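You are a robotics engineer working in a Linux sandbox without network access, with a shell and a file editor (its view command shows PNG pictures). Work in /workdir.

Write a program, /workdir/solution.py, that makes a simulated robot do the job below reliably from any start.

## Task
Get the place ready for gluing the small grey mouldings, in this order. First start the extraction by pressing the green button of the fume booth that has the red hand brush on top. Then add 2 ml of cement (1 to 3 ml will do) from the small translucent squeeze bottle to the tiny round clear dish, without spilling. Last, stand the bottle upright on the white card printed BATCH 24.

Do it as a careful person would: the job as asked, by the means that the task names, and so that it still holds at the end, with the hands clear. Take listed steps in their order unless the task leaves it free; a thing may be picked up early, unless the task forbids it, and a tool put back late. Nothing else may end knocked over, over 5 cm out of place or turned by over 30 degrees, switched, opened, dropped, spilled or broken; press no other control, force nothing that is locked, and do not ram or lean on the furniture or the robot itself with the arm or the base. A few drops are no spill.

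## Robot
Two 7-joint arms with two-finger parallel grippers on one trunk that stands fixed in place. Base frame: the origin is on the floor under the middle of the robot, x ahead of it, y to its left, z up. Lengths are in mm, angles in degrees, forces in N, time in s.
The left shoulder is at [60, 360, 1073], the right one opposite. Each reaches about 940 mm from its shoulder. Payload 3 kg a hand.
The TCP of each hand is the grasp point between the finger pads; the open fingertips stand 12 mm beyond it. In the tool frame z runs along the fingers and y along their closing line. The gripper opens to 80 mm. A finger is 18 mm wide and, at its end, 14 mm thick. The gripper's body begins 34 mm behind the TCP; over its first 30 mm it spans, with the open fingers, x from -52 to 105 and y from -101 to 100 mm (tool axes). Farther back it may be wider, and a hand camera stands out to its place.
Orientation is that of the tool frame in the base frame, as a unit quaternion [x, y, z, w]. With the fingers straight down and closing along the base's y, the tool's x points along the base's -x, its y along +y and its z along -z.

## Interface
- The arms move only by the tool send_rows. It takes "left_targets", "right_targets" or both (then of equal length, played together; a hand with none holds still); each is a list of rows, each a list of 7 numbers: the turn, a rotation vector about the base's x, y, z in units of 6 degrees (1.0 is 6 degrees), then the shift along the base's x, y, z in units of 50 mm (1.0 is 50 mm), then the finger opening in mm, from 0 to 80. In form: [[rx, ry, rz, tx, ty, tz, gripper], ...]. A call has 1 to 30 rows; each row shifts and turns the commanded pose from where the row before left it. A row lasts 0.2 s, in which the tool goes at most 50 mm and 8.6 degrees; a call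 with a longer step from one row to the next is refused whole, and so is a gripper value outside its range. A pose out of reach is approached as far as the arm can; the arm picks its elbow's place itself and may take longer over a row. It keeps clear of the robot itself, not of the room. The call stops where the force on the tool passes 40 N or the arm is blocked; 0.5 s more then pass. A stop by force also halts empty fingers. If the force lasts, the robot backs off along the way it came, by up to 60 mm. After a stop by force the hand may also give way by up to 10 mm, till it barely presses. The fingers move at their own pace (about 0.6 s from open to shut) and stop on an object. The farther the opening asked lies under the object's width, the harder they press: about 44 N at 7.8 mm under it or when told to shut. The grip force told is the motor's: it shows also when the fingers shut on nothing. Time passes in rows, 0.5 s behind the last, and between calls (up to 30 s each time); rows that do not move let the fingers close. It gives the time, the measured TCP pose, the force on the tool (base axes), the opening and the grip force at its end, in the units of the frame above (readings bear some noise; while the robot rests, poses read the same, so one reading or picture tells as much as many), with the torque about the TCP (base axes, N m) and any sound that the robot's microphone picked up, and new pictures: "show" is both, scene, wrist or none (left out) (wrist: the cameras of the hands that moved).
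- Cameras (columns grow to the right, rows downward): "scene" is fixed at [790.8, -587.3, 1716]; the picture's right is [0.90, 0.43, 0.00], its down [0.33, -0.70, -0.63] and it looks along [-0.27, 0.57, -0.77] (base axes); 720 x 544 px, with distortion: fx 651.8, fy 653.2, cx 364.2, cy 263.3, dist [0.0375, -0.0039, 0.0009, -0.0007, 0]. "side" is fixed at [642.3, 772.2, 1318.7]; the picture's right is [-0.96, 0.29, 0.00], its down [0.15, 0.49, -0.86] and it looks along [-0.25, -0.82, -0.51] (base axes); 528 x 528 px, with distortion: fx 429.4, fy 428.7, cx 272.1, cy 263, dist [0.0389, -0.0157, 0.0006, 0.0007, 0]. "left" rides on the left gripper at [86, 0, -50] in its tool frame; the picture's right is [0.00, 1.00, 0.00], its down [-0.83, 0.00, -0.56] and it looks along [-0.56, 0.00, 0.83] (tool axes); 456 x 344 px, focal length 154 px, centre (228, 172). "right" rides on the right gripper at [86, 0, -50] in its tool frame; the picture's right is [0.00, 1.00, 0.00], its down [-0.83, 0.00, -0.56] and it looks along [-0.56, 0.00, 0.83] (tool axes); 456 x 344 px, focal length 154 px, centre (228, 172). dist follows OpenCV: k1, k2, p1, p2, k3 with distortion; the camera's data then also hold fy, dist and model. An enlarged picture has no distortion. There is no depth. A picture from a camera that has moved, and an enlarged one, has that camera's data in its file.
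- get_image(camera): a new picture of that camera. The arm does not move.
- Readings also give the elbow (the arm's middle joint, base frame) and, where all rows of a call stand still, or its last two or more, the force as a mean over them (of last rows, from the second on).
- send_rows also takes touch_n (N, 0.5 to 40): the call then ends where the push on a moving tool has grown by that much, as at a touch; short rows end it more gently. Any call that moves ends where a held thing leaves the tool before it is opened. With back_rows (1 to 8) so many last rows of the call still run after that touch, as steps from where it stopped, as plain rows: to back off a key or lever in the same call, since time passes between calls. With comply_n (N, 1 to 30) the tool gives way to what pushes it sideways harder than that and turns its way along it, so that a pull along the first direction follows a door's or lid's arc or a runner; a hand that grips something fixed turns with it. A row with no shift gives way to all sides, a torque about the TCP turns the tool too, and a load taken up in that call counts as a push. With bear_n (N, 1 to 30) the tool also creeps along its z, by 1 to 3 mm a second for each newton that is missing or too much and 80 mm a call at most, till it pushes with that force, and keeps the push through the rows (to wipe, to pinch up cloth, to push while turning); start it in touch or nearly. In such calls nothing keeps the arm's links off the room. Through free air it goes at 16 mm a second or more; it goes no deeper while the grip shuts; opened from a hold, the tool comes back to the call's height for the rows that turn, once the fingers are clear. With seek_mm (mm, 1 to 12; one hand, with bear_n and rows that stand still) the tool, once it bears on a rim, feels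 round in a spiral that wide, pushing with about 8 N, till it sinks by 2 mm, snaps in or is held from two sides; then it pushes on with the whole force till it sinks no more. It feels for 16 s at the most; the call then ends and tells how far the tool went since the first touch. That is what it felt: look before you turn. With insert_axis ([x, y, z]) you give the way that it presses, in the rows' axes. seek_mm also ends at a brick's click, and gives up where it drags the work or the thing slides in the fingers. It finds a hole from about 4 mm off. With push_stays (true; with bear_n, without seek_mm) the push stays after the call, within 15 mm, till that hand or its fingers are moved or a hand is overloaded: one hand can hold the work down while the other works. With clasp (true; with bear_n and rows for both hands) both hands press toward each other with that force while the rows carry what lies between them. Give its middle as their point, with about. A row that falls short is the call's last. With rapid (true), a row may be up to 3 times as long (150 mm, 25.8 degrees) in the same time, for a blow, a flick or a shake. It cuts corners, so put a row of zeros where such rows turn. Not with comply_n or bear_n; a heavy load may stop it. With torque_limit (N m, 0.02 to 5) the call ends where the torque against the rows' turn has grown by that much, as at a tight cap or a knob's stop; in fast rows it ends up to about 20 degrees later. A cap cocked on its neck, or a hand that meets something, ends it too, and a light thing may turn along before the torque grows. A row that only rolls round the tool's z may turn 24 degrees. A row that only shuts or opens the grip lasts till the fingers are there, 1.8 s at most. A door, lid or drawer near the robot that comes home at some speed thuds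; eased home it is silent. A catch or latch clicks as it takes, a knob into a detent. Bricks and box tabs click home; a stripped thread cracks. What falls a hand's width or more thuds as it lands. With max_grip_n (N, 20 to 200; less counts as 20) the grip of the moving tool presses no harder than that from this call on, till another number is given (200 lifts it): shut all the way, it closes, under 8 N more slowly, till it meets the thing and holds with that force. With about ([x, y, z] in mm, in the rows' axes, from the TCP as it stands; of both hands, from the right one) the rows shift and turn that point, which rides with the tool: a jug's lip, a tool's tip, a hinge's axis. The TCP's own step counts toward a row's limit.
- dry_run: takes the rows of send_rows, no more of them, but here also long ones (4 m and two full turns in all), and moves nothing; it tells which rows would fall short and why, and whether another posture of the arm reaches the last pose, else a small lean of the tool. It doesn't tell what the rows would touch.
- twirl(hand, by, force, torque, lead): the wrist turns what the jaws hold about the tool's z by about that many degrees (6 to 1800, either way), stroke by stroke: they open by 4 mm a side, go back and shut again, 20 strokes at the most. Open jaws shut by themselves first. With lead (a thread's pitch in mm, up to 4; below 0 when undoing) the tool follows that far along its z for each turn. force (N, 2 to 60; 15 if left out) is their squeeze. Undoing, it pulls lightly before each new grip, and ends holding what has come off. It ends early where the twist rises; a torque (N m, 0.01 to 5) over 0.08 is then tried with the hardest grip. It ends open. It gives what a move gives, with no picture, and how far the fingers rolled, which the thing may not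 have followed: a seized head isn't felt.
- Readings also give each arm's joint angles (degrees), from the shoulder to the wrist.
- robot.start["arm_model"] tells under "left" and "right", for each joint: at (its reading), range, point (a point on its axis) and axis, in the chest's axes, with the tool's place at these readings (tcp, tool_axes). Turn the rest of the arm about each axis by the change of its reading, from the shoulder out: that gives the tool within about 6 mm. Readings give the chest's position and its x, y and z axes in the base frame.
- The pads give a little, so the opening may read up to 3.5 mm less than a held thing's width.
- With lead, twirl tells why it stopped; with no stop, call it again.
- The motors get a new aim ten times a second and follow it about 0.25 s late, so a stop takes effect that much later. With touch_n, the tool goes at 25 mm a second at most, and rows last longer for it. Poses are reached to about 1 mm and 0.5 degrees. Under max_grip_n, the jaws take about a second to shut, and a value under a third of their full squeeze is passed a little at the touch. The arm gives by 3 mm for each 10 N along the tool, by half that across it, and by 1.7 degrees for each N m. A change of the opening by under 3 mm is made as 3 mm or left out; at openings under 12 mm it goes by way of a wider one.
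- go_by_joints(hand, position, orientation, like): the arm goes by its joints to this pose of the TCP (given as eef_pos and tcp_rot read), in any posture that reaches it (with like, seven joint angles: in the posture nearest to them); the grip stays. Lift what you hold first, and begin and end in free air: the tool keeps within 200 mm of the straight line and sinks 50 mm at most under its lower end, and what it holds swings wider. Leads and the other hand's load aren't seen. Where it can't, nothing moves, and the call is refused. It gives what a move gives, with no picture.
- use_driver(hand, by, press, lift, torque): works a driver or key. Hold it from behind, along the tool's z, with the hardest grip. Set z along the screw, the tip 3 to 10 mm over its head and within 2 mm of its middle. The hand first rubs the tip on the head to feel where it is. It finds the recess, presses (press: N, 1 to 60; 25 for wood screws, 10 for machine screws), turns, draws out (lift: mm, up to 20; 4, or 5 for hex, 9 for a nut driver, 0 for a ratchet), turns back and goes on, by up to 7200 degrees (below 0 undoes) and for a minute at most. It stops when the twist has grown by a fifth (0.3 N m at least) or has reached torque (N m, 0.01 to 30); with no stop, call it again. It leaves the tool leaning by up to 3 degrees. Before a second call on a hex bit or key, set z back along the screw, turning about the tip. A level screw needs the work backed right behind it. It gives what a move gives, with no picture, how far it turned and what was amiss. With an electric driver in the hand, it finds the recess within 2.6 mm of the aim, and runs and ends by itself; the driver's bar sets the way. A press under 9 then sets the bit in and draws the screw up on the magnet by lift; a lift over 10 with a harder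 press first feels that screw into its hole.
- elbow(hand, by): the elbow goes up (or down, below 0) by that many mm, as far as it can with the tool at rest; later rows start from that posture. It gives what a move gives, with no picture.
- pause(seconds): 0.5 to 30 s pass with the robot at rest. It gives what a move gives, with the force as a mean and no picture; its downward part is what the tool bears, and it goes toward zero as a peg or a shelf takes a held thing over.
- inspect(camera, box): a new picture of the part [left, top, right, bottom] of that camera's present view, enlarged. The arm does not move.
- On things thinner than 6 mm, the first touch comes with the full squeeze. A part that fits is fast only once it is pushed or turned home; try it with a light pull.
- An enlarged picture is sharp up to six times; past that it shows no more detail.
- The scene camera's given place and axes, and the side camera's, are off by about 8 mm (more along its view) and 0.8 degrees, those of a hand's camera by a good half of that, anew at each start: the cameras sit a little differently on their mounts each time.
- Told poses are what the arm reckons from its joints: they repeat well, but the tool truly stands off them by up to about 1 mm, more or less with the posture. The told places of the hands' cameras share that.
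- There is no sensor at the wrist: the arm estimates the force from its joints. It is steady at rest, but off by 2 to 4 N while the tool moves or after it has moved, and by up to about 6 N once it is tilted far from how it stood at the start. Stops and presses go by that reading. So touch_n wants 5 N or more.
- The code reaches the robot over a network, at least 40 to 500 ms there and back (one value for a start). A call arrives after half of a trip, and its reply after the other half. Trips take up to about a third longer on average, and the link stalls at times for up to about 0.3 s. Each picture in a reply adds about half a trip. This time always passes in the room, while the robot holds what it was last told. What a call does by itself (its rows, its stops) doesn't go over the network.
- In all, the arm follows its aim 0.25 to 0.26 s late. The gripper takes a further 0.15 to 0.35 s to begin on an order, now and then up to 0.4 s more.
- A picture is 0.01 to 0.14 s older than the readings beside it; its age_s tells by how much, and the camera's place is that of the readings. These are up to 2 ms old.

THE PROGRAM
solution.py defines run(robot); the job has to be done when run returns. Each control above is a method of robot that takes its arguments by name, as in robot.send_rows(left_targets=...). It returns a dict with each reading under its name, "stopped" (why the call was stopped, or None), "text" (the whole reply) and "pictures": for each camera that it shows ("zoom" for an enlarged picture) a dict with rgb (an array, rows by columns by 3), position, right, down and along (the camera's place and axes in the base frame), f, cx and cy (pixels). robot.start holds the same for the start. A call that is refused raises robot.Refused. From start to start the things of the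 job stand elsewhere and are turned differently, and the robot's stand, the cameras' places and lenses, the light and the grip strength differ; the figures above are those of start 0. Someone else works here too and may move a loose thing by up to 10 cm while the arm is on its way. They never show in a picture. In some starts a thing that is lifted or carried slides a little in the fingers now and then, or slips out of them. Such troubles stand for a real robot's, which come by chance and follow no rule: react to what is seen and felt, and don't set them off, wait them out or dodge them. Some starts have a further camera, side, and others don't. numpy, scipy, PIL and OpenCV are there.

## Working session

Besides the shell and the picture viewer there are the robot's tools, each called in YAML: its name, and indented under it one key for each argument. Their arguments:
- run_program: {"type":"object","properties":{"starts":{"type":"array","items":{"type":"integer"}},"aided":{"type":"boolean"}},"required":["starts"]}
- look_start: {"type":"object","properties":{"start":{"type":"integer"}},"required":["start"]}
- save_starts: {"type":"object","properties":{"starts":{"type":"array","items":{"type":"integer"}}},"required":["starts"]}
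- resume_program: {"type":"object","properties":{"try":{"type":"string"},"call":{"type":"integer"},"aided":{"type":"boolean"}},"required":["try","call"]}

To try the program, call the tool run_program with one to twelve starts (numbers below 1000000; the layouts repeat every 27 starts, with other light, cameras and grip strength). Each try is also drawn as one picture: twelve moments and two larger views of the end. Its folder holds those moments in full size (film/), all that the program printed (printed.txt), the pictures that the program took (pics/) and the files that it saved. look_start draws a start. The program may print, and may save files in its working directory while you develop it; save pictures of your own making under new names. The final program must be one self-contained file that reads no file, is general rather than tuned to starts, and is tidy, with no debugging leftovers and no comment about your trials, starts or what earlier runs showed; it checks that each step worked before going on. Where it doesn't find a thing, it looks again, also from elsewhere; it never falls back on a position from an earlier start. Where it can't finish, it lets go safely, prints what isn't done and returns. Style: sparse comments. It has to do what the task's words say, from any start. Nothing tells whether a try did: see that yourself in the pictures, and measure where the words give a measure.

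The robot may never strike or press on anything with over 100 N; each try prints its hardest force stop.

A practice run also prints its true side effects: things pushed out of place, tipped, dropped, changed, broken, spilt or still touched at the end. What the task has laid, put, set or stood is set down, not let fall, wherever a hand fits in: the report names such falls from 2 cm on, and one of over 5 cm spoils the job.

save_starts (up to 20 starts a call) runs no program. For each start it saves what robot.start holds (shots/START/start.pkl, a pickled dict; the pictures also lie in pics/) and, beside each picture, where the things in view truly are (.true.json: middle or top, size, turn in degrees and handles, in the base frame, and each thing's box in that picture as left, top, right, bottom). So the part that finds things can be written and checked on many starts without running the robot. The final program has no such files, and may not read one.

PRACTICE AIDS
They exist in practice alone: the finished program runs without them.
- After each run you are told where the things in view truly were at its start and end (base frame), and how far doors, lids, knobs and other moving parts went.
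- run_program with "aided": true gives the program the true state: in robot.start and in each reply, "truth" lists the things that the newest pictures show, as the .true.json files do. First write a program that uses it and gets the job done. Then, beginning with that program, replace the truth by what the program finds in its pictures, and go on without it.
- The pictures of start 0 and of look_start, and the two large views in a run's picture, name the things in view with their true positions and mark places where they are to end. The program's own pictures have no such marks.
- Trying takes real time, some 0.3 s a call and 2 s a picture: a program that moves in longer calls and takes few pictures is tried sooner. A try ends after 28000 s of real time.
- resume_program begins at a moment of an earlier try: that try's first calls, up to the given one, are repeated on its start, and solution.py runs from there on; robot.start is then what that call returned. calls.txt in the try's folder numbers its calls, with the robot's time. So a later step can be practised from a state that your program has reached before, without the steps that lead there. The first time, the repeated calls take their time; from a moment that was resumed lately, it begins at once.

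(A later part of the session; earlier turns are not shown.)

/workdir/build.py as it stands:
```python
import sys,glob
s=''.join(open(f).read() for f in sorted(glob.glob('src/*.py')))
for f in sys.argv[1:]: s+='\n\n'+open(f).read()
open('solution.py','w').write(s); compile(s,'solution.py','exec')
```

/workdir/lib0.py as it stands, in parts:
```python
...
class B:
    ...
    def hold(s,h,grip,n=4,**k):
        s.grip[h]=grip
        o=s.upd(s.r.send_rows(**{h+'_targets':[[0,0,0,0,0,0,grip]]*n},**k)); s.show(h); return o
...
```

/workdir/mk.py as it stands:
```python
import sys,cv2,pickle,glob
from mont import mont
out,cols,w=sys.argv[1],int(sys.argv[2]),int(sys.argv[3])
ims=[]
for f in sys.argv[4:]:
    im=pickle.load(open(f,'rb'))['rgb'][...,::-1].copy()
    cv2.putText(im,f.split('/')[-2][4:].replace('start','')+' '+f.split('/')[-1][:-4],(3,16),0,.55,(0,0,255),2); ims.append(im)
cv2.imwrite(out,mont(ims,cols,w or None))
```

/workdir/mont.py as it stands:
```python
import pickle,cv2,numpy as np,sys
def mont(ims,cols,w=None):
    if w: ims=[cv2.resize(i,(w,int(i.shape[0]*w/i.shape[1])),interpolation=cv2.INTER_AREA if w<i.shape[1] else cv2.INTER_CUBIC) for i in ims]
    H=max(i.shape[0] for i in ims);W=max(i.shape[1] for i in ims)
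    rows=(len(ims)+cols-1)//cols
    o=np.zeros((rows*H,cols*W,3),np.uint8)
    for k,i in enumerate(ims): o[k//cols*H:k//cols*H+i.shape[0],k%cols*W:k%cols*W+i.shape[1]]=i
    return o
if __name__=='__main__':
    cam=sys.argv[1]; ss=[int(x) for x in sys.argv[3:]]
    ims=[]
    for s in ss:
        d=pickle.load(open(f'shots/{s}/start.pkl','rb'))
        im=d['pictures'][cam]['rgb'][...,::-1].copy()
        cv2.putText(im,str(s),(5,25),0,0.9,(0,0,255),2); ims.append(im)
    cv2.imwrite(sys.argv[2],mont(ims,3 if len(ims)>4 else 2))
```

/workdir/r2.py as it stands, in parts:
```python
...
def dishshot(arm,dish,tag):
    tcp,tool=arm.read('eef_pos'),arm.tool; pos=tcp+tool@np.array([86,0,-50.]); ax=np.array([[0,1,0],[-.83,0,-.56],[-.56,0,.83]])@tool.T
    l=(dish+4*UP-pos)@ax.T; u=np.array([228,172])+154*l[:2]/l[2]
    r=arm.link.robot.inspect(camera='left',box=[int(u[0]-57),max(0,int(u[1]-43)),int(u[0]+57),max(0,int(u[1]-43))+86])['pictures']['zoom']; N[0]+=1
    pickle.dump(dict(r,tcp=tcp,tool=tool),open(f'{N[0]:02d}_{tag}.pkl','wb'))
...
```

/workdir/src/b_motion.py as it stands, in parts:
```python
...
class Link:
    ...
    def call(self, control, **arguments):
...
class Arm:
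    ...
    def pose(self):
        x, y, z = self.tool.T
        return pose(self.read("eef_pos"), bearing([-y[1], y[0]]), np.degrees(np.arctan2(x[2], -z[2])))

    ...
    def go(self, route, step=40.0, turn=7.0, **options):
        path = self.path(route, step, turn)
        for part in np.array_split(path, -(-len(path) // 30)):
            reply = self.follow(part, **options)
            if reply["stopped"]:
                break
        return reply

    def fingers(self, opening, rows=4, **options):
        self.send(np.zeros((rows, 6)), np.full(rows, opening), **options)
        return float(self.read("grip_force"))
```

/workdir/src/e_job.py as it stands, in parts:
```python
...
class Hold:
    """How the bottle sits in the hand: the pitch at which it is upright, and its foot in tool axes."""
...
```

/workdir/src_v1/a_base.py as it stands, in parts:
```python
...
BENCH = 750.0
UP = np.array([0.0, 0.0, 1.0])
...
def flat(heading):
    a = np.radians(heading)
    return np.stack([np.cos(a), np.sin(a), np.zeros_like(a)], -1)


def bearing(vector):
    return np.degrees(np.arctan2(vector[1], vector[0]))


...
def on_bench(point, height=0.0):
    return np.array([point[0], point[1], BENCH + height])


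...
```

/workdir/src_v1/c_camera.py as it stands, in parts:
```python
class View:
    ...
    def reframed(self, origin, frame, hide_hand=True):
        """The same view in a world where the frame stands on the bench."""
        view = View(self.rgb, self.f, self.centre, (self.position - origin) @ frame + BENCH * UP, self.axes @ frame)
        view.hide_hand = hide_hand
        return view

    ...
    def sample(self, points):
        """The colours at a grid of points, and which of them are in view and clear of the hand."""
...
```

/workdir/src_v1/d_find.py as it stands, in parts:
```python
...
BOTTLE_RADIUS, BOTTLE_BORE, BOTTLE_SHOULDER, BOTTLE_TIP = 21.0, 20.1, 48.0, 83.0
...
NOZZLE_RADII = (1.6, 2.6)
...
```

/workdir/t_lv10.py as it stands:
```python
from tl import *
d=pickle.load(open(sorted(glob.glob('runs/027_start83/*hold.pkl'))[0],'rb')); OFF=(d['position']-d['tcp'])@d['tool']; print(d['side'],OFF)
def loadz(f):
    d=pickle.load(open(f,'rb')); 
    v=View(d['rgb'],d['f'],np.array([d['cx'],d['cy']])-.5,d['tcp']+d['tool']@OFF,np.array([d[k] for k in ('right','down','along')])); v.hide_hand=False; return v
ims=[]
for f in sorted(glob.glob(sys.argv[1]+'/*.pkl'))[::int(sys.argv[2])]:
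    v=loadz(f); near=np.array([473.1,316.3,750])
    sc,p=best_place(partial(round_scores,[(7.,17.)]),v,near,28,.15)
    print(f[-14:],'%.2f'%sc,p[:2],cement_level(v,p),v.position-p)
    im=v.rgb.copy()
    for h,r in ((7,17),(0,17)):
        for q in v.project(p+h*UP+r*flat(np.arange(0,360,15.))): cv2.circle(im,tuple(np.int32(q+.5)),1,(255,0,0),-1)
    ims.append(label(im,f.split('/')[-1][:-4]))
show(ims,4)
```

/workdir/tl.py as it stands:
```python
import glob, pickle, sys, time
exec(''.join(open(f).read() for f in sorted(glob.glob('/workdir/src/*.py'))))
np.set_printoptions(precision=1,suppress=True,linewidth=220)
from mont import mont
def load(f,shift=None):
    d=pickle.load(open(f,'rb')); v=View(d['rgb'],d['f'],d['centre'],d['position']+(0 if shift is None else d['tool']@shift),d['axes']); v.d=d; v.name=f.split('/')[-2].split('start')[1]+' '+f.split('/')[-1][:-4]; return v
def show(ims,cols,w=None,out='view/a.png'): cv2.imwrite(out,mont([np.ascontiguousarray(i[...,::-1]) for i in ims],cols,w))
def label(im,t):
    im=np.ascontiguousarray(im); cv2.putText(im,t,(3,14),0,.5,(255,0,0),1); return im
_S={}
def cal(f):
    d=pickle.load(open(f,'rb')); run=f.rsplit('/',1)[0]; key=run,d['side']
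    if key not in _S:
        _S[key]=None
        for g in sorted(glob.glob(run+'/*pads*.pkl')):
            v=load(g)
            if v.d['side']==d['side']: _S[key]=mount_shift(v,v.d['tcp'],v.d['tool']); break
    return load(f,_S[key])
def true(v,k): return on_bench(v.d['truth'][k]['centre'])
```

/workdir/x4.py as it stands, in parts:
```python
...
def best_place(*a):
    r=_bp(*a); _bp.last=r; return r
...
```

View /workdir/view/a.png

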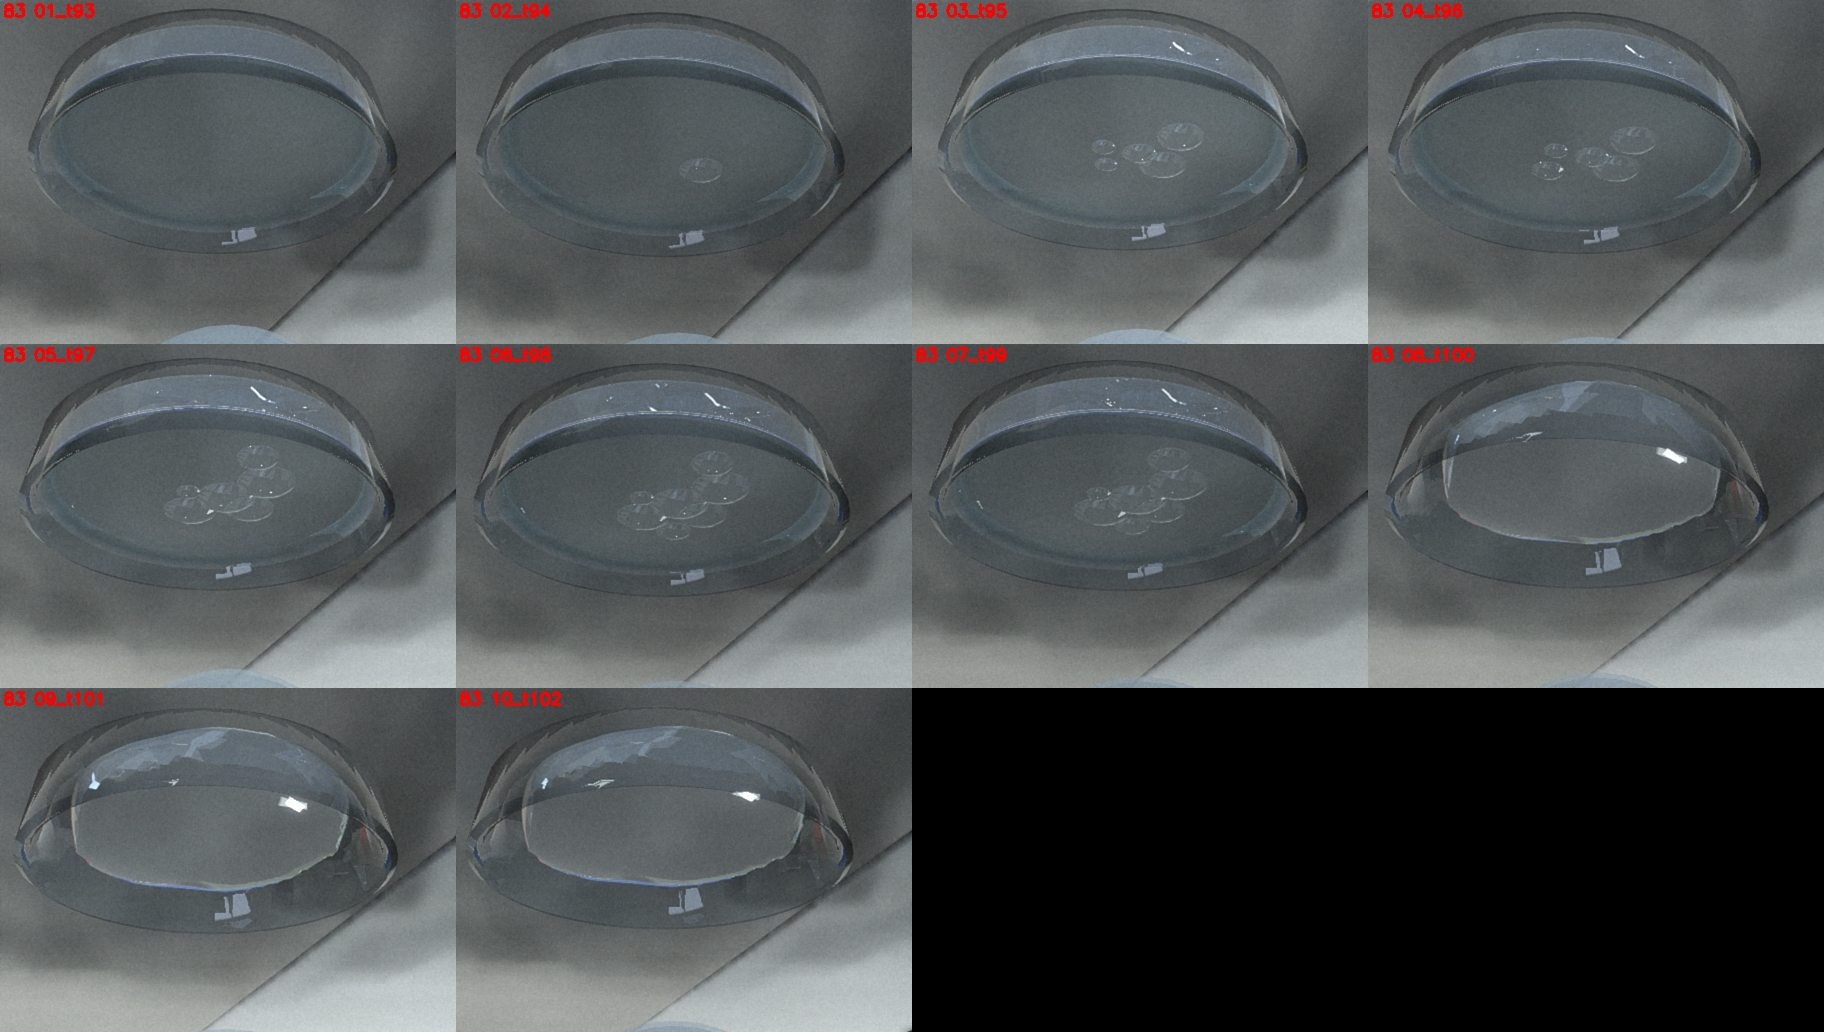

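```bash
cd /workdir && cp r2base.py r2.py && cat >> r2.py <<'E'
EXP="""
dish=np.array([473.1,316.3,750.]); arm.go(route[2:],step=10,turn=4); aim=dish-10*flat(105)
arm.go([hold.pose(aim+22*UP,105,88,83)],step=5,turn=2); dishshot(arm,dish,'t88')
for t in (90,92,93,94,95,96,97):
    arm.go([hold.pose(aim+22*UP,105,t,83)],step=5,turn=.5); link.call('pause',seconds=1)
    e=arm.fingers(41.4-2.1,5); f=arm.fingers(0,8); link.call('pause',seconds=2)
    dishshot(arm,dish,'t%d'%t); print(t,'%.1f %.1f>%.1f'%(65.39-arm.pose[4],e,f),end='|')
"""
E
python build.py r2.py
```

```text
(no output)
```

resume_program:
  try: "023_start83"
  call: 54

```text
start 83: the program ran to its end; ended at 164 s after 45 calls; force stops 0; side effects: glue bottle tipped; harm booked: pinch n (glue bottle, law squeeze: 0.0 to 17.6); glue bottle is still touched; picture: runs/043_start83/film.png
truly, at the start (base frame, mm): green start button of the left fume booth middle [844.0, -213.0, 898.0], slid to -0.0 (shut 0.0, open 4.0); squeeze bottle of plastic cement middle [562.0, 254.0, 791.0], turned 67.0 degrees; clear cement dish middle [473.0, 316.0, 753.0], turned -9.0 degrees; batch card middle [364.0, 299.0, 751.0], turned 97.0 degrees; cone peg middle [586.0, 204.0, 752.0], turned 150.0 degrees; cone peg middle [606.0, 220.0, 752.0], turned -70.0 degrees; cone peg middle [602.0, 201.0, 752.0], turned 160.0 degrees; cone peg middle [620.0, 221.0, 752.0], turned 10.0 degrees; cone peg middle [594.0, 187.0, 752.0], turned -30.0 degrees; plain-headed moulding middle [650.0, 277.0, 754.0], turned -65.0 degrees; cone peg middle [586.0, 173.0, 752.0], turned 70.0 degrees; small moulding middle [661.0, 351.0, 752.0], turned -90.0 degrees; cone peg middle [615.0, 195.0, 752.0],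 turned -10.0 degrees; cone peg middle [632.0, 208.0, 752.0], turned -120.0 degrees; cone peg middle [607.0, 181.0, 752.0], turned 25.0 degrees; small moulding middle [674.0, 333.0, 752.0], turned -40.0 degrees
truly, at the end (base frame, mm): green start button of the left fume booth middle [844.0, -213.0, 898.0], slid to -0.0 (shut 0.0, open 4.0); squeeze bottle of plastic cement middle [487.0, 266.0, 777.0], turned -177.0 degrees; clear cement dish middle [473.0, 316.0, 753.0], turned -9.0 degrees; batch card middle [364.0, 299.0, 751.0], turned 97.0 degrees; cone peg middle [586.0, 204.0, 752.0], turned 150.0 degrees; cone peg middle [606.0, 220.0, 752.0], turned -70.0 degrees; cone peg middle [602.0, 201.0, 752.0], turned 160.0 degrees; cone peg middle [594.0, 187.0, 752.0], turned -30.0 degrees; cone peg middle [586.0, 173.0, 752.0], turned 70.0 degrees; cone peg middle [620.0, 221.0, 752.0], turned 10.0 degrees; cone peg middle [615.0, 195.0, 752.0], turned -10.0 degrees; cone peg middle [607.0, 181.0, 752.0], turned 25.0 degrees; cone peg middle [632.0, 208.0, 752.0], turned -120.0 degrees; cone peg middle [630.0, 192.0, 752.0], turned 110.0 degrees; plain-headed moulding middle [650.0, 277.0, 754.0], turned -65.0 degrees; small moulding middle [661.0, 351.0, 752.0], turned -90.0 degrees
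truly, parts that move: green start button of the left fume booth slides from 0 (shut) to 4 (open) mm: -0 at the start, -0 to -0 on the way, -0 at the end
90 89.9 15.2>18.4|92 91.8 16.0>18.7|93 93.0 15.3>18.3|94 94.1 16.0>18.2|95 95.3 15.8>17.9|96 95.6 15.2>18.2|97 97.1 15.3>18.3|
```

```bash
cd /workdir && python mk.py view/a.png 4 456 runs/043_start83/*.pkl
```

```text
(no output)
```

View /workdir/view/a.png

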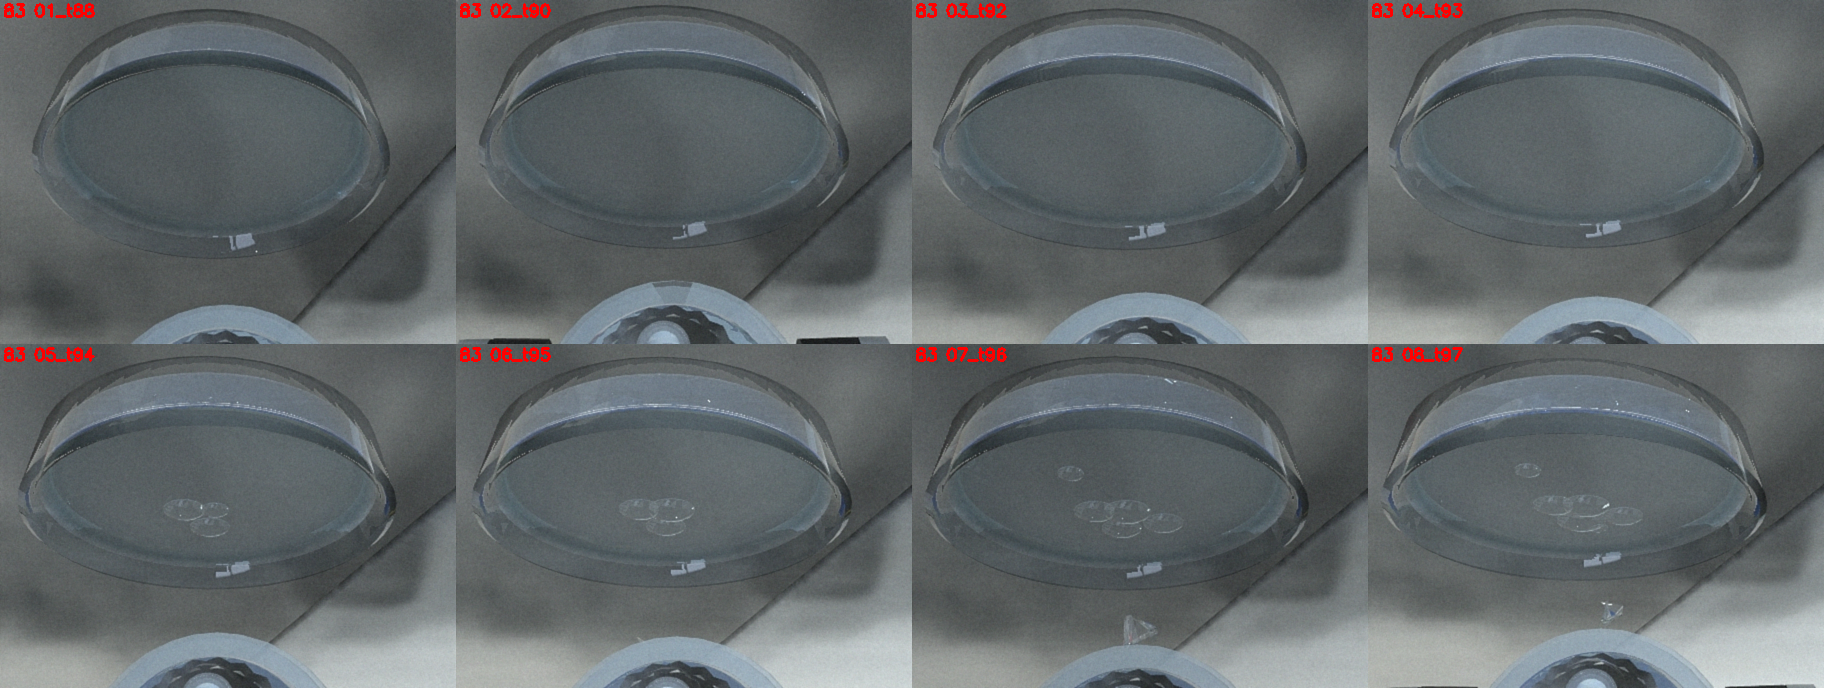

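```bash
cd /workdir && cp r2base.py r2.py && cat >> r2.py <<'E'
EXP="""
dish=np.array([473.1,316.3,750.]); arm.go(route[2:],step=10,turn=4); aim=dish-10*flat(105)
ready=hold.pose(aim+45*UP,105,80,83); arm.go([ready]); dishshot(arm,dish,'start')
for t in (94,95.5,97,98.5,100):
    e=arm.fingers(41.4-1.45,5)
    arm.go([hold.pose(aim+20*UP,105,t,83)],step=7,turn=3); link.call('pause',seconds=1)
    f=arm.fingers(0,8); link.call('pause',seconds=2); dishshot(arm,dish,'t%d'%t); print(t,'%.1f %.1f>%.1f'%(65.39-arm.pose[4],e,f),end='|')
    arm.go([ready],step=7,turn=3); link.call('pause',seconds=2); dishshot(arm,dish,'after')
"""
E
python build.py r2.py
```

```text
(no output)
```

resume_program:
  try: "023_start83"
  call: 54

```text
start 83: the program ran to its end; ended at 170 s after 48 calls; force stops 0; side effects: glue bottle tipped; harm booked: pinch n (glue bottle, law squeeze: 0.0 to 17.6); glue bottle is still touched; picture: runs/044_start83/film.png
truly, at the start (base frame, mm): green start button of the left fume booth middle [844.0, -213.0, 898.0], slid to -0.0 (shut 0.0, open 4.0); squeeze bottle of plastic cement middle [562.0, 254.0, 791.0], turned 67.0 degrees; clear cement dish middle [473.0, 316.0, 753.0], turned -9.0 degrees; batch card middle [364.0, 299.0, 751.0], turned 97.0 degrees; cone peg middle [586.0, 204.0, 752.0], turned 150.0 degrees; cone peg middle [606.0, 220.0, 752.0], turned -70.0 degrees; cone peg middle [602.0, 201.0, 752.0], turned 160.0 degrees; cone peg middle [620.0, 221.0, 752.0], turned 10.0 degrees; cone peg middle [594.0, 187.0, 752.0], turned -30.0 degrees; plain-headed moulding middle [650.0, 277.0, 754.0], turned -65.0 degrees; cone peg middle [586.0, 173.0, 752.0], turned 70.0 degrees; small moulding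 middle [661.0, 351.0, 752.0], turned -90.0 degrees; cone peg middle [615.0, 195.0, 752.0], turned -10.0 degrees; cone peg middle [632.0, 208.0, 752.0], turned -120.0 degrees; cone peg middle [607.0, 181.0, 752.0], turned 25.0 degrees; small moulding middle [674.0, 333.0, 752.0], turned -40.0 degrees
truly, at the end (base frame, mm): green start button of the left fume booth middle [844.0, -213.0, 898.0], slid to -0.0 (shut 0.0, open 4.0); squeeze bottle of plastic cement middle [486.0, 267.0, 788.0], turned -151.0 degrees; clear cement dish middle [473.0, 316.0, 753.0], turned -9.0 degrees; batch card middle [364.0, 299.0, 751.0], turned 97.0 degrees; cone peg middle [586.0, 204.0, 752.0], turned 150.0 degrees; cone peg middle [606.0, 220.0, 752.0], turned -70.0 degrees; cone peg middle [602.0, 201.0, 752.0], turned 160.0 degrees; cone peg middle [594.0, 187.0, 752.0], turned -30.0 degrees; cone peg middle [586.0, 173.0, 752.0], turned 70.0 degrees; cone peg middle [620.0, 221.0, 752.0], turned 10.0 degrees; cone peg middle [615.0, 195.0, 752.0], turned -10.0 degrees; cone peg middle [607.0, 181.0, 752.0], turned 25.0 degrees; cone peg middle [632.0, 208.0, 752.0], turned -120.0 degrees; cone peg middle [630.0, 192.0, 752.0], turned 110.0 degrees; plain-headed moulding middle [650.0, 277.0, 754.0], turned -65.0 degrees; small moulding middle [661.0, 351.0, 752.0], turned -90.0 degrees
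truly, parts that move: green start button of the left fume booth slides from 0 (shut) to 4 (open) mm: -0 at the start, -0 to -0 on the way, -0 at the end
94 93.9 12.1>18.1|95.5 95.3 11.8>18.1|97 97.1 12.1>18.6|98.5 98.4 12.0>18.8|100 100.0 11.6>18.1|
```

```bash
cd /workdir && python t_lv10.py runs/044_start83 1
```

```text
left [ 88.2   1.4 -57.1]
3/01_start.pkl 0.38 [472.5 316.2] 4.500000000000002 [-10.7  44.7  70. ]
t83/02_t94.pkl 0.39 [472.4 315.9] None [-10.   49.3  31.2]
3/03_after.pkl 0.32 [472.4 316.1] 4.3000000000000025 [-8.9 45.1 69.8]
t83/04_t95.pkl 0.37 [472.1 316.4] None [-10.2  48.8  29.5]
3/05_after.pkl 0.32 [472.3 316. ] 4.3000000000000025 [-9.2 44.7 69.9]
t83/06_t97.pkl 0.40 [472.8 315.5] None [-11.   50.7  28.1]
3/07_after.pkl 0.35 [472.3 316.3] 4.400000000000002 [-9.6 45.1 70.1]
t83/08_t98.pkl 0.35 [472.4 315.1] None [-10.   50.   26.7]
3/09_after.pkl 0.32 [472.5 315.9] 4.3000000000000025 [-9.4 45.6 69.8]
83/10_t100.pkl 0.32 [472.6 315.5] None [-11.2  50.8  24.2]
3/11_after.pkl 0.34 [472.6 316.2] 5.800000000000003 [-9.7 45.3 70.8]
```

View /workdir/view/a.png

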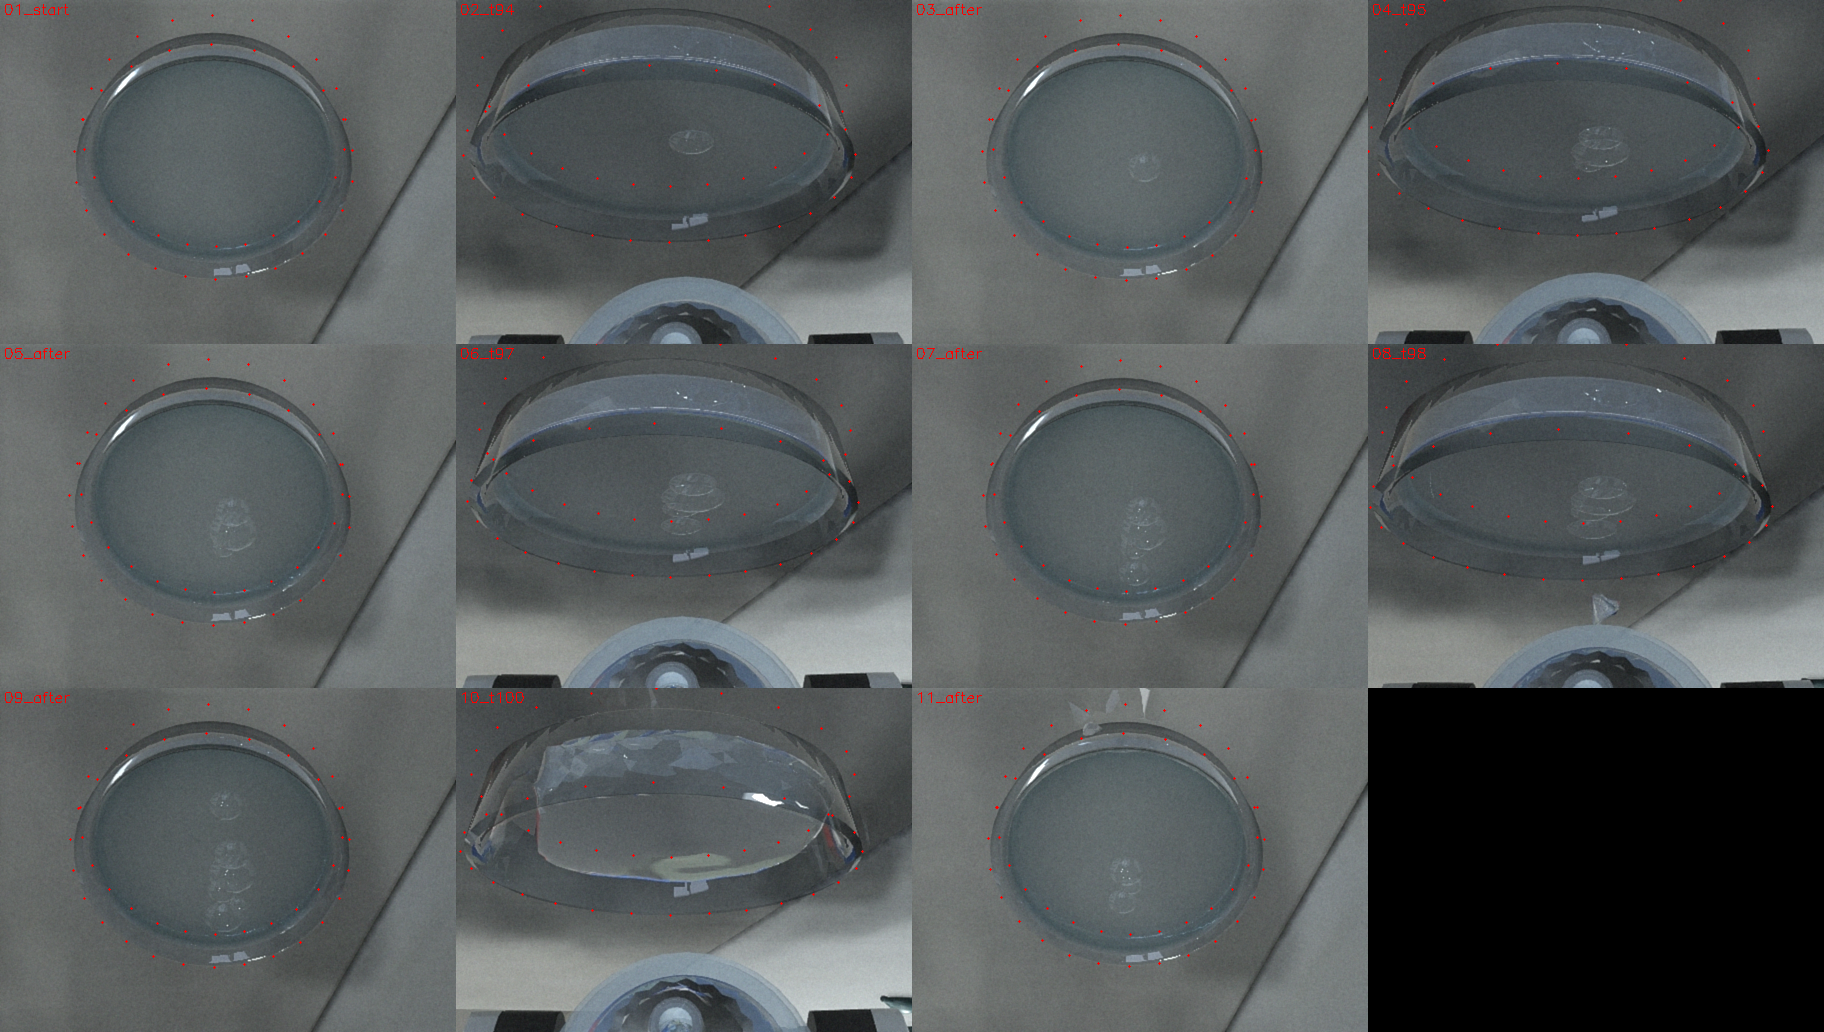

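```bash
cd /workdir && cat > t_fill.py <<'E'
from tl import *
ims=[]
fs=[]
for run in sorted(glob.glob('runs/02[2378]_*')+glob.glob('runs/039_*')):
    b=[f for f in sorted(glob.glob(run+'/*bottle.pkl'))]
    if len(b)>1: fs+= [b[1]]+([b[-1]] if len(b)>2 else [])
for f in fs:
    v=load(f); p=v.d['place']; 
    if v.d['score']<.22: continue
    hs=np.arange(5.,45,.2); wall=p+20.1*flat(bearing(v.position-p)+np.arange(-70,70,1.))
    c=v.sample(wall+hs[::-1,None,None]*UP)[0]
    c=np.clip(c*130/np.median(c),0,255); c=np.clip((c-130)*2+130,0,255).astype(np.uint8); c[::25,:6]=(255,0,0)
    ims.append(label(c,v.name[:7]))
print(len(ims)); show(ims,12)
E
python t_fill.py
```

```text
27
```

View /workdir/view/a.png

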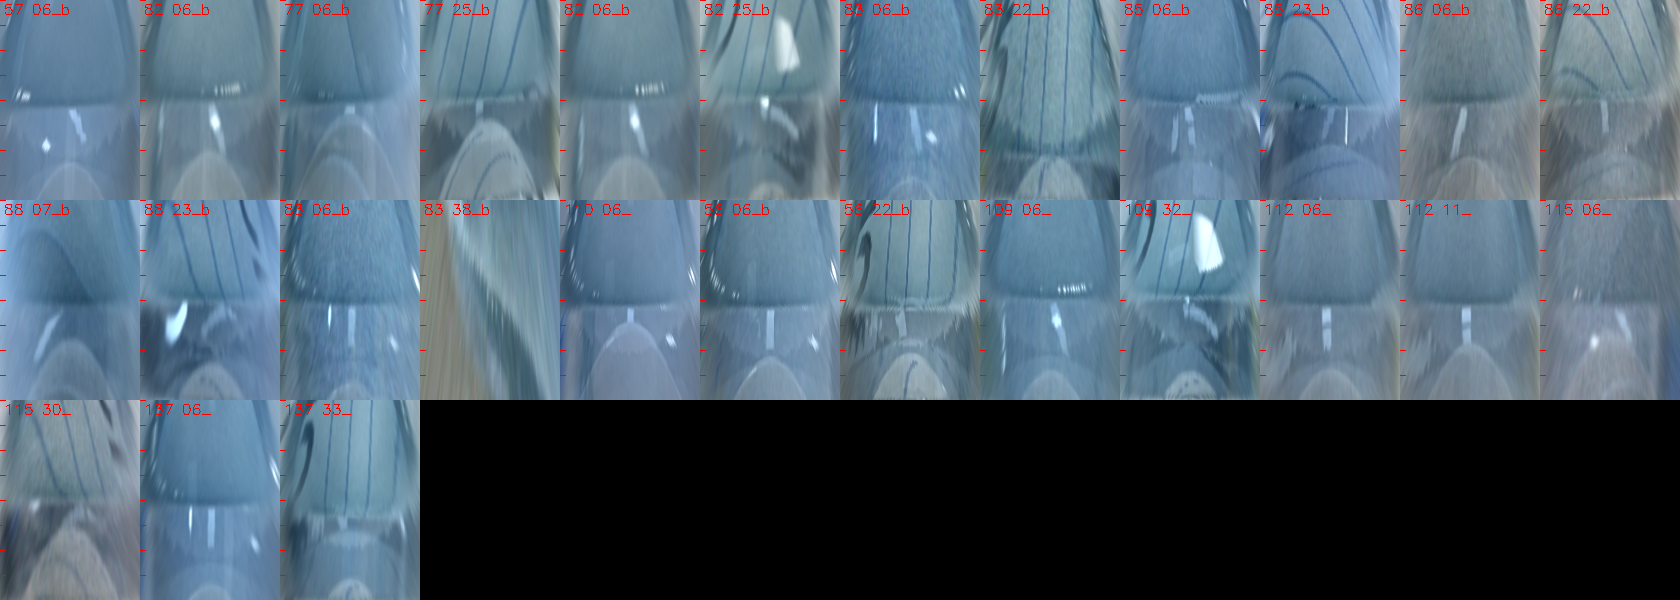

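```bash
cd /workdir && cat > t_pitch.py <<'E'
from tl import *
for run in sorted(glob.glob('runs/02[2378]_*')+glob.glob('runs/039_*')):
    fs=sorted(glob.glob(run+'/*hold.pkl'))
    if not fs: continue
    ds=[pickle.load(open(f,'rb')) for f in fs]
    t=ds[0]['tool']; x,y,z=t.T; p0=np.degrees(np.arctan2(x[2],-z[2]))
    print(run[5:],'%.1f'%p0,' '.join('%.1f'%(d['hold'][0]-p0) for d in ds[1:22]))
E
python t_pitch.py; python mk.py view/a.png 5 365 runs/039_start109/*{level,poured,dish}.pkl runs/039_start115/*{level,poured}.pkl runs/039_start137/*poured.pkl
```

```text
022_start57 66.2 -0.2 0.0
022_start82 65.8 0.2 0.6
023_start77 65.9 0.5 0.1 0.6 0.5 0.3 0.3 0.3 0.3 0.4
023_start82 66.1 0.7 -0.1 -1.1 0.1 0.3 0.3 0.3 0.3 0.2
023_start83 65.8 -0.2 0.1 -0.4 -0.4 -0.4 -0.4 -0.4 0.6
023_start85 66.3 0.4 0.1 0.1 0.1 0.1 0.1 0.1 0.1 -0.0
023_start86 66.3 0.0 0.1 0.2 0.2 0.2 0.2 0.2 2.5
023_start88 66.0 0.2 0.6 0.6 0.6 0.6 0.6 0.6 0.7
027_start83 66.2 -0.1 -0.2 0.1 -0.2 0.1 0.1 -0.1 -0.1 -0.1 -0.1 -0.1
028_start110 66.1 -0.6 -0.1 -0.5 -0.4 -0.3 -0.3 -0.3 -0.3 -0.3 -0.3 -0.4
028_start56 65.9 -0.2 0.4 0.5 0.5 0.5 0.5 0.5 0.5
039_start109 65.9 -0.0 -0.1 -0.3 -0.1 0.1 -0.1 -0.1 0.0 0.0 0.0 -0.2 -0.2 -0.1 0.0 -0.1 -0.1 -0.1 -0.1 -0.0
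039_start112 65.6 -0.1 0.4 0.4
039_start115 65.7 0.1 0.1 0.1 0.1 0.1 0.1 0.1 0.1 0.1 0.0 0.1 0.1 0.2 0.1 0.2 0.1 0.3
039_start137 65.8 0.4 0.3 0.6 0.4 0.6 0.6 0.6 0.3 0.4 0.5 0.5 0.3 0.4 0.4 0.4 0.6 0.3
```

View /workdir/view/a.png

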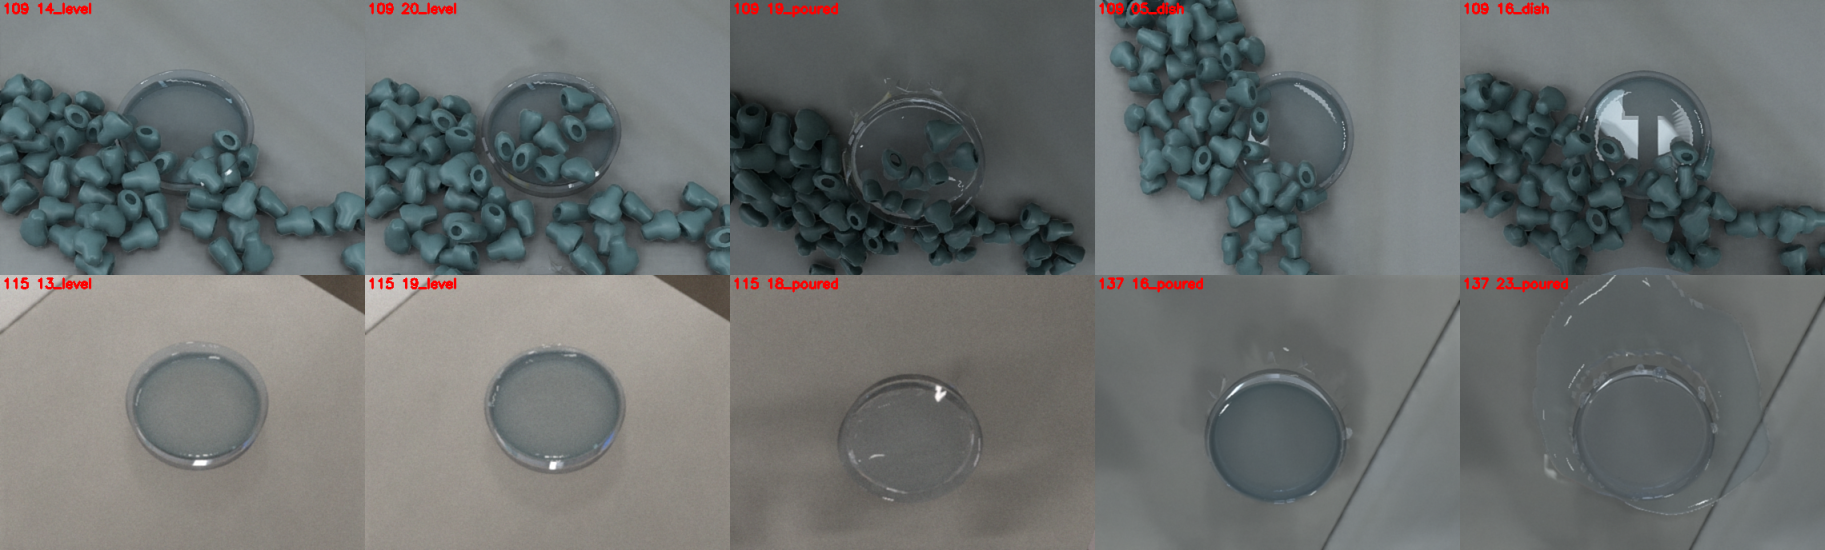

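```bash
cd /workdir && cat > t_geo.py <<'E'
import numpy as np
from scipy.optimize import brentq
prof=np.array([(1,20.1),(48,20.1),(55,15.5),(61.5,8),(68.5,8),(83,1.6)])
z=np.arange(1.1,83,.2); r=np.interp(z,*prof.T)
def vol(tilt,d):  # ml below the plane d over the tip's middle
    t=np.radians(tilt); u=np.clip((d-(z-83)*np.cos(t))/np.sin(t)/r,-1,1)
    return (r*r*(np.pi/2+np.arcsin(u)+u*np.sqrt(1-u*u))).sum()*.2/1000
V=np.pi*20.1**2*23.5/1000; print('V',V,'whole',vol(90,100))
for t in (90,92,94,96,98,99,100,101,102,104,106.4): print(t,'head %.1f'%brentq(lambda d:vol(t,d)-V,-30,40),' drainable to d=1.6,4,5,6: ',['%.1f'%(V-vol(t,d)) for d in (1.6,4,5,6)])
E
python t_geo.py; grep -h "spill" -r runs/0*/printed.txt | head -3
```

```text
V 29.827018927455093 whole 72.18763013102112
90 head -2.5  drainable to d=1.6,4,5,6:  ['-10.3', '-16.3', '-18.6', '-21.0']
92 head -0.7  drainable to d=1.6,4,5,6:  ['-6.0', '-12.0', '-14.4', '-16.8']
94 head 1.0  drainable to d=1.6,4,5,6:  ['-1.6', '-7.6', '-10.1', '-12.5']
96 head 2.7  drainable to d=1.6,4,5,6:  ['2.7', '-3.3', '-5.7', '-8.2']
98 head 4.4  drainable to d=1.6,4,5,6:  ['7.0', '1.1', '-1.4', '-3.9']
99 head 5.3  drainable to d=1.6,4,5,6:  ['9.0', '3.2', '0.7', '-1.7']
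100 head 6.2  drainable to d=1.6,4,5,6:  ['11.1', '5.3', '2.9', '0.4']
101 head 7.0  drainable to d=1.6,4,5,6:  ['13.0', '7.4', '5.0', '2.5']
102 head 7.9  drainable to d=1.6,4,5,6:  ['14.9', '9.4', '7.0', '4.6']
104 head 9.7  drainable to d=1.6,4,5,6:  ['18.5', '13.3', '11.0', '8.7']
106.4 head 11.8  drainable to d=1.6,4,5,6:  ['22.0', '17.5', '15.5', '13.3']
```

```bash
cd /workdir && cat runs/039_start137/printed.txt; cat runs/039_start112/printed.txt; python mk.py view/a.png 4 456 runs/039_start137/{14,15,18,22}_hold.pkl runs/039_start115/{16,17}_hold.pkl runs/039_start109/{17,18}_hold.pkl
```

```text
survey| 42 b 0.42 e1.8 | 47 c 0.68 e0.6 | 52 d 0.77 e1.1 | 57 b 0.40 e0.8 | .18.5 ...LV 3.0| .83 d 0.74 e1.1 | 
SQ h-255 l7 (16.5) 20.2 (12.6) 19.6 (12.6) .(8.9) h NO|19.5 given 0.83/1.90| LV 7.9| ...120 d 0.55 e1.1 | 
SQ h105 l7 (8.8) .given 2.02/1.90| LV None| ....143 c 0.51 e3.3 | ..touch 0.6| .156 b 0.41 e1.3 | Done: the extraction is on, about 2.0 ml were added, and the bottle stands on the card.
survey| 42 b 0.41 e1.3 | 47 c 0.69 e1.1 | 53 d 0.76 e0.7 | 58 b 0.44 e0.4 | .17.3 ..Not done: adding the cement, standing the bottle on the card; no safe way for the arm was found.
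ASIDE| touch 0.3| .82 b 0.45 e0.3 | 
```

View /workdir/view/a.png

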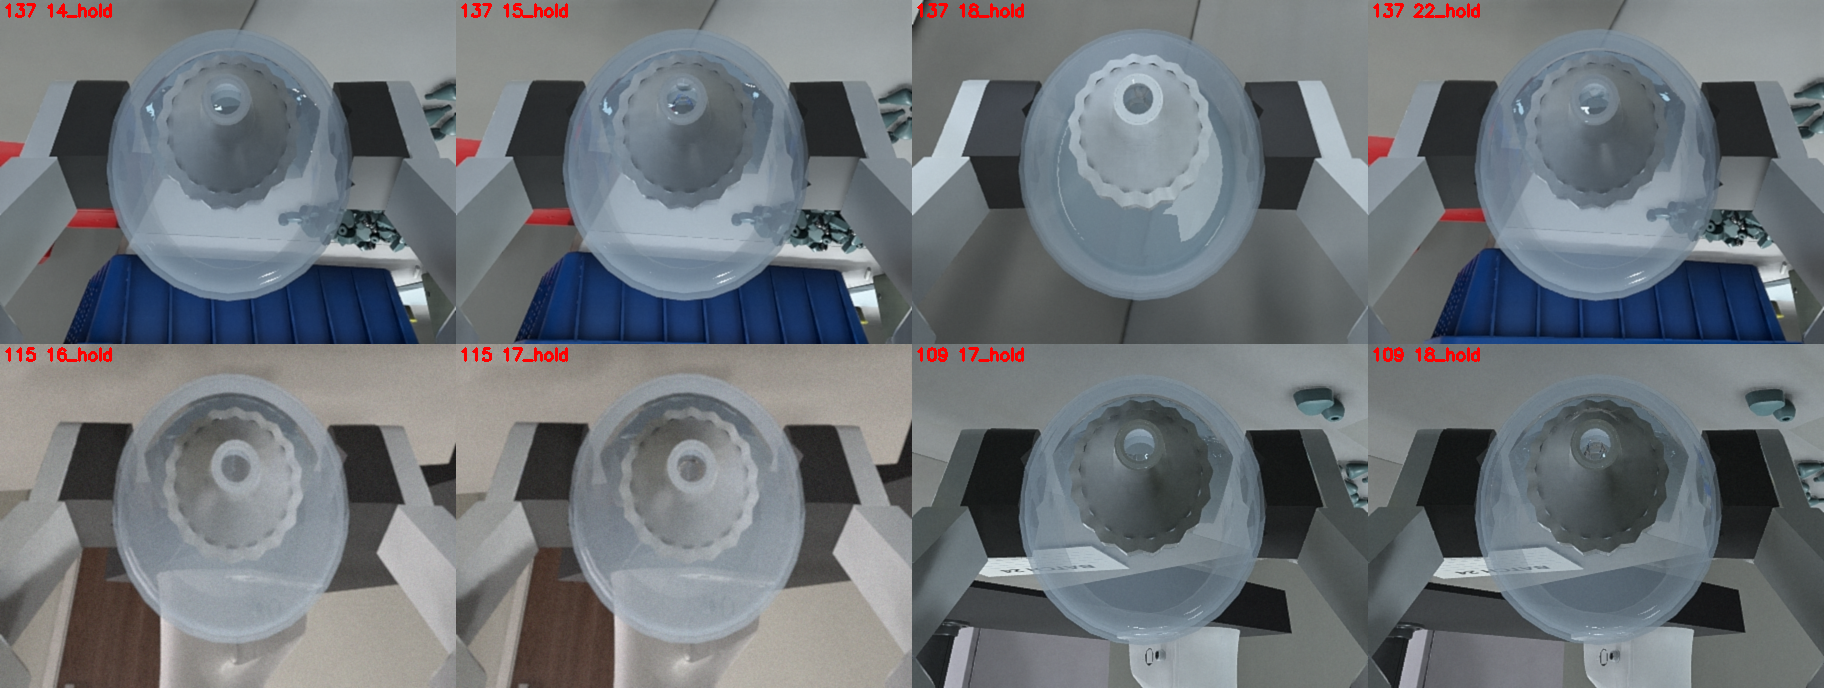

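```bash
cd /workdir && cat > t_h2.py <<'E'
from tl import *
def parts(view):
    def circles(height, radii, centre, reach, step):
        score, place = best_place(partial(round_scores, [(height, r) for r in radii]), view, centre, reach, step)
        return score, place + height * UP
    def nozzle(near, rises, reach, step):
        return max((circles(near[2] - BENCH + rise, NOZZLE_RADII, near, reach, step) for rise in rises), key=lambda f: f[0])
    s0, tip = nozzle(on_bench([0, 0], BOTTLE_TIP), np.arange(-15, 10, 4), 20, 0.2)
    score, tip = nozzle(tip, np.arange(-3.5, 4, 0.5), 6, 0.08)
    s2,t2=nozzle(on_bench([0, 0], BOTTLE_TIP), np.arange(-3.5, 4, 0.5), 6, 0.08)
    r, shoulder = circles(t2[2] - BENCH - BOTTLE_TIP + BOTTLE_SHOULDER, [BOTTLE_BORE], t2, 38, 0.3)
    return '%.2f %.2f %s | local %.2f %s | %.2f %s'%(s0,score,tip-[0,0,833],s2,t2-[0,0,833],r,shoulder[:2])
for f in sys.argv[1:]:
    v=load(f); d=v.d; h=Hold(*d['hold']); t=time.time()
    print(v.name,parts(v.reframed(d['tcp']+d['tool']@h.foot,d['tool']@h.axes.T,hide_hand=False)),'%.1fs'%(time.time()-t))
E
python t_h2.py runs/039_start137/{14,15,18,22}_hold.pkl runs/039_start115/{16,17}_hold.pkl runs/039_start109/{17,18}_hold.pkl runs/023_start83/{12,13,14}_hold.pkl
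```

```text
137 14_hold 0.43 0.52 [0. 0. 0.] | local 0.53 [0. 0. 0.] | 0.69 [0.1 0.1] 0.7s
137 15_hold 0.34 0.32 [ 1.1  0.  -6. ] | local 0.40 [-0.1 -0.   0.5] | 0.71 [ 0.1 -0. ] 0.7s
137 18_hold 0.87 0.87 [-0.2 -0.   1. ] | local 0.86 [-0.1 -0.   0.5] | 0.84 [ 0.1 -0.1] 0.7s
137 22_hold 0.39 0.46 [ 0. -0.  0.] | local 0.46 [ 0.1 -0.  -0.5] | 0.69 [0.2 0.2] 0.7s
115 16_hold 0.66 0.60 [ 0. -0.  0.] | local 0.60 [ 0.1 -0.  -0.5] | 0.65 [ 0.1 -0.1] 0.7s
115 17_hold 0.65 0.61 [ 0.1 -0.  -0.5] | local 0.61 [ 0.1 -0.  -0.5] | 0.64 [ 0.1 -0. ] 0.8s
109 17_hold 0.53 0.57 [-0.1 -0.   0.5] | local 0.57 [ 0. -0.  0.] | 0.61 [ 0.  -0.2] 0.7s
109 18_hold 0.50 0.55 [ 0. -0.  0.] | local 0.54 [ 0.1 -0.   0. ] | 0.61 [ 0.1 -0.2] 0.8s
83 12_hold 0.29 0.32 [ 0.3  0.  -1. ] | local 0.32 [ 0.4  0.1 -1.5] | 0.73 [-0.1 -0.4] 0.7s
83 13_hold 0.40 0.43 [ 0.2 -0.  -0.5] | local 0.43 [ 0.2 -0.  -0.5] | 0.76 [-0.3 -0.3] 0.7s
83 14_hold 0.46 0.50 [ 0. -0.  0.] | local 0.50 [ 0.2 -0.  -0.5] | 0.75 [-0.3 -0.3] 0.7s
```

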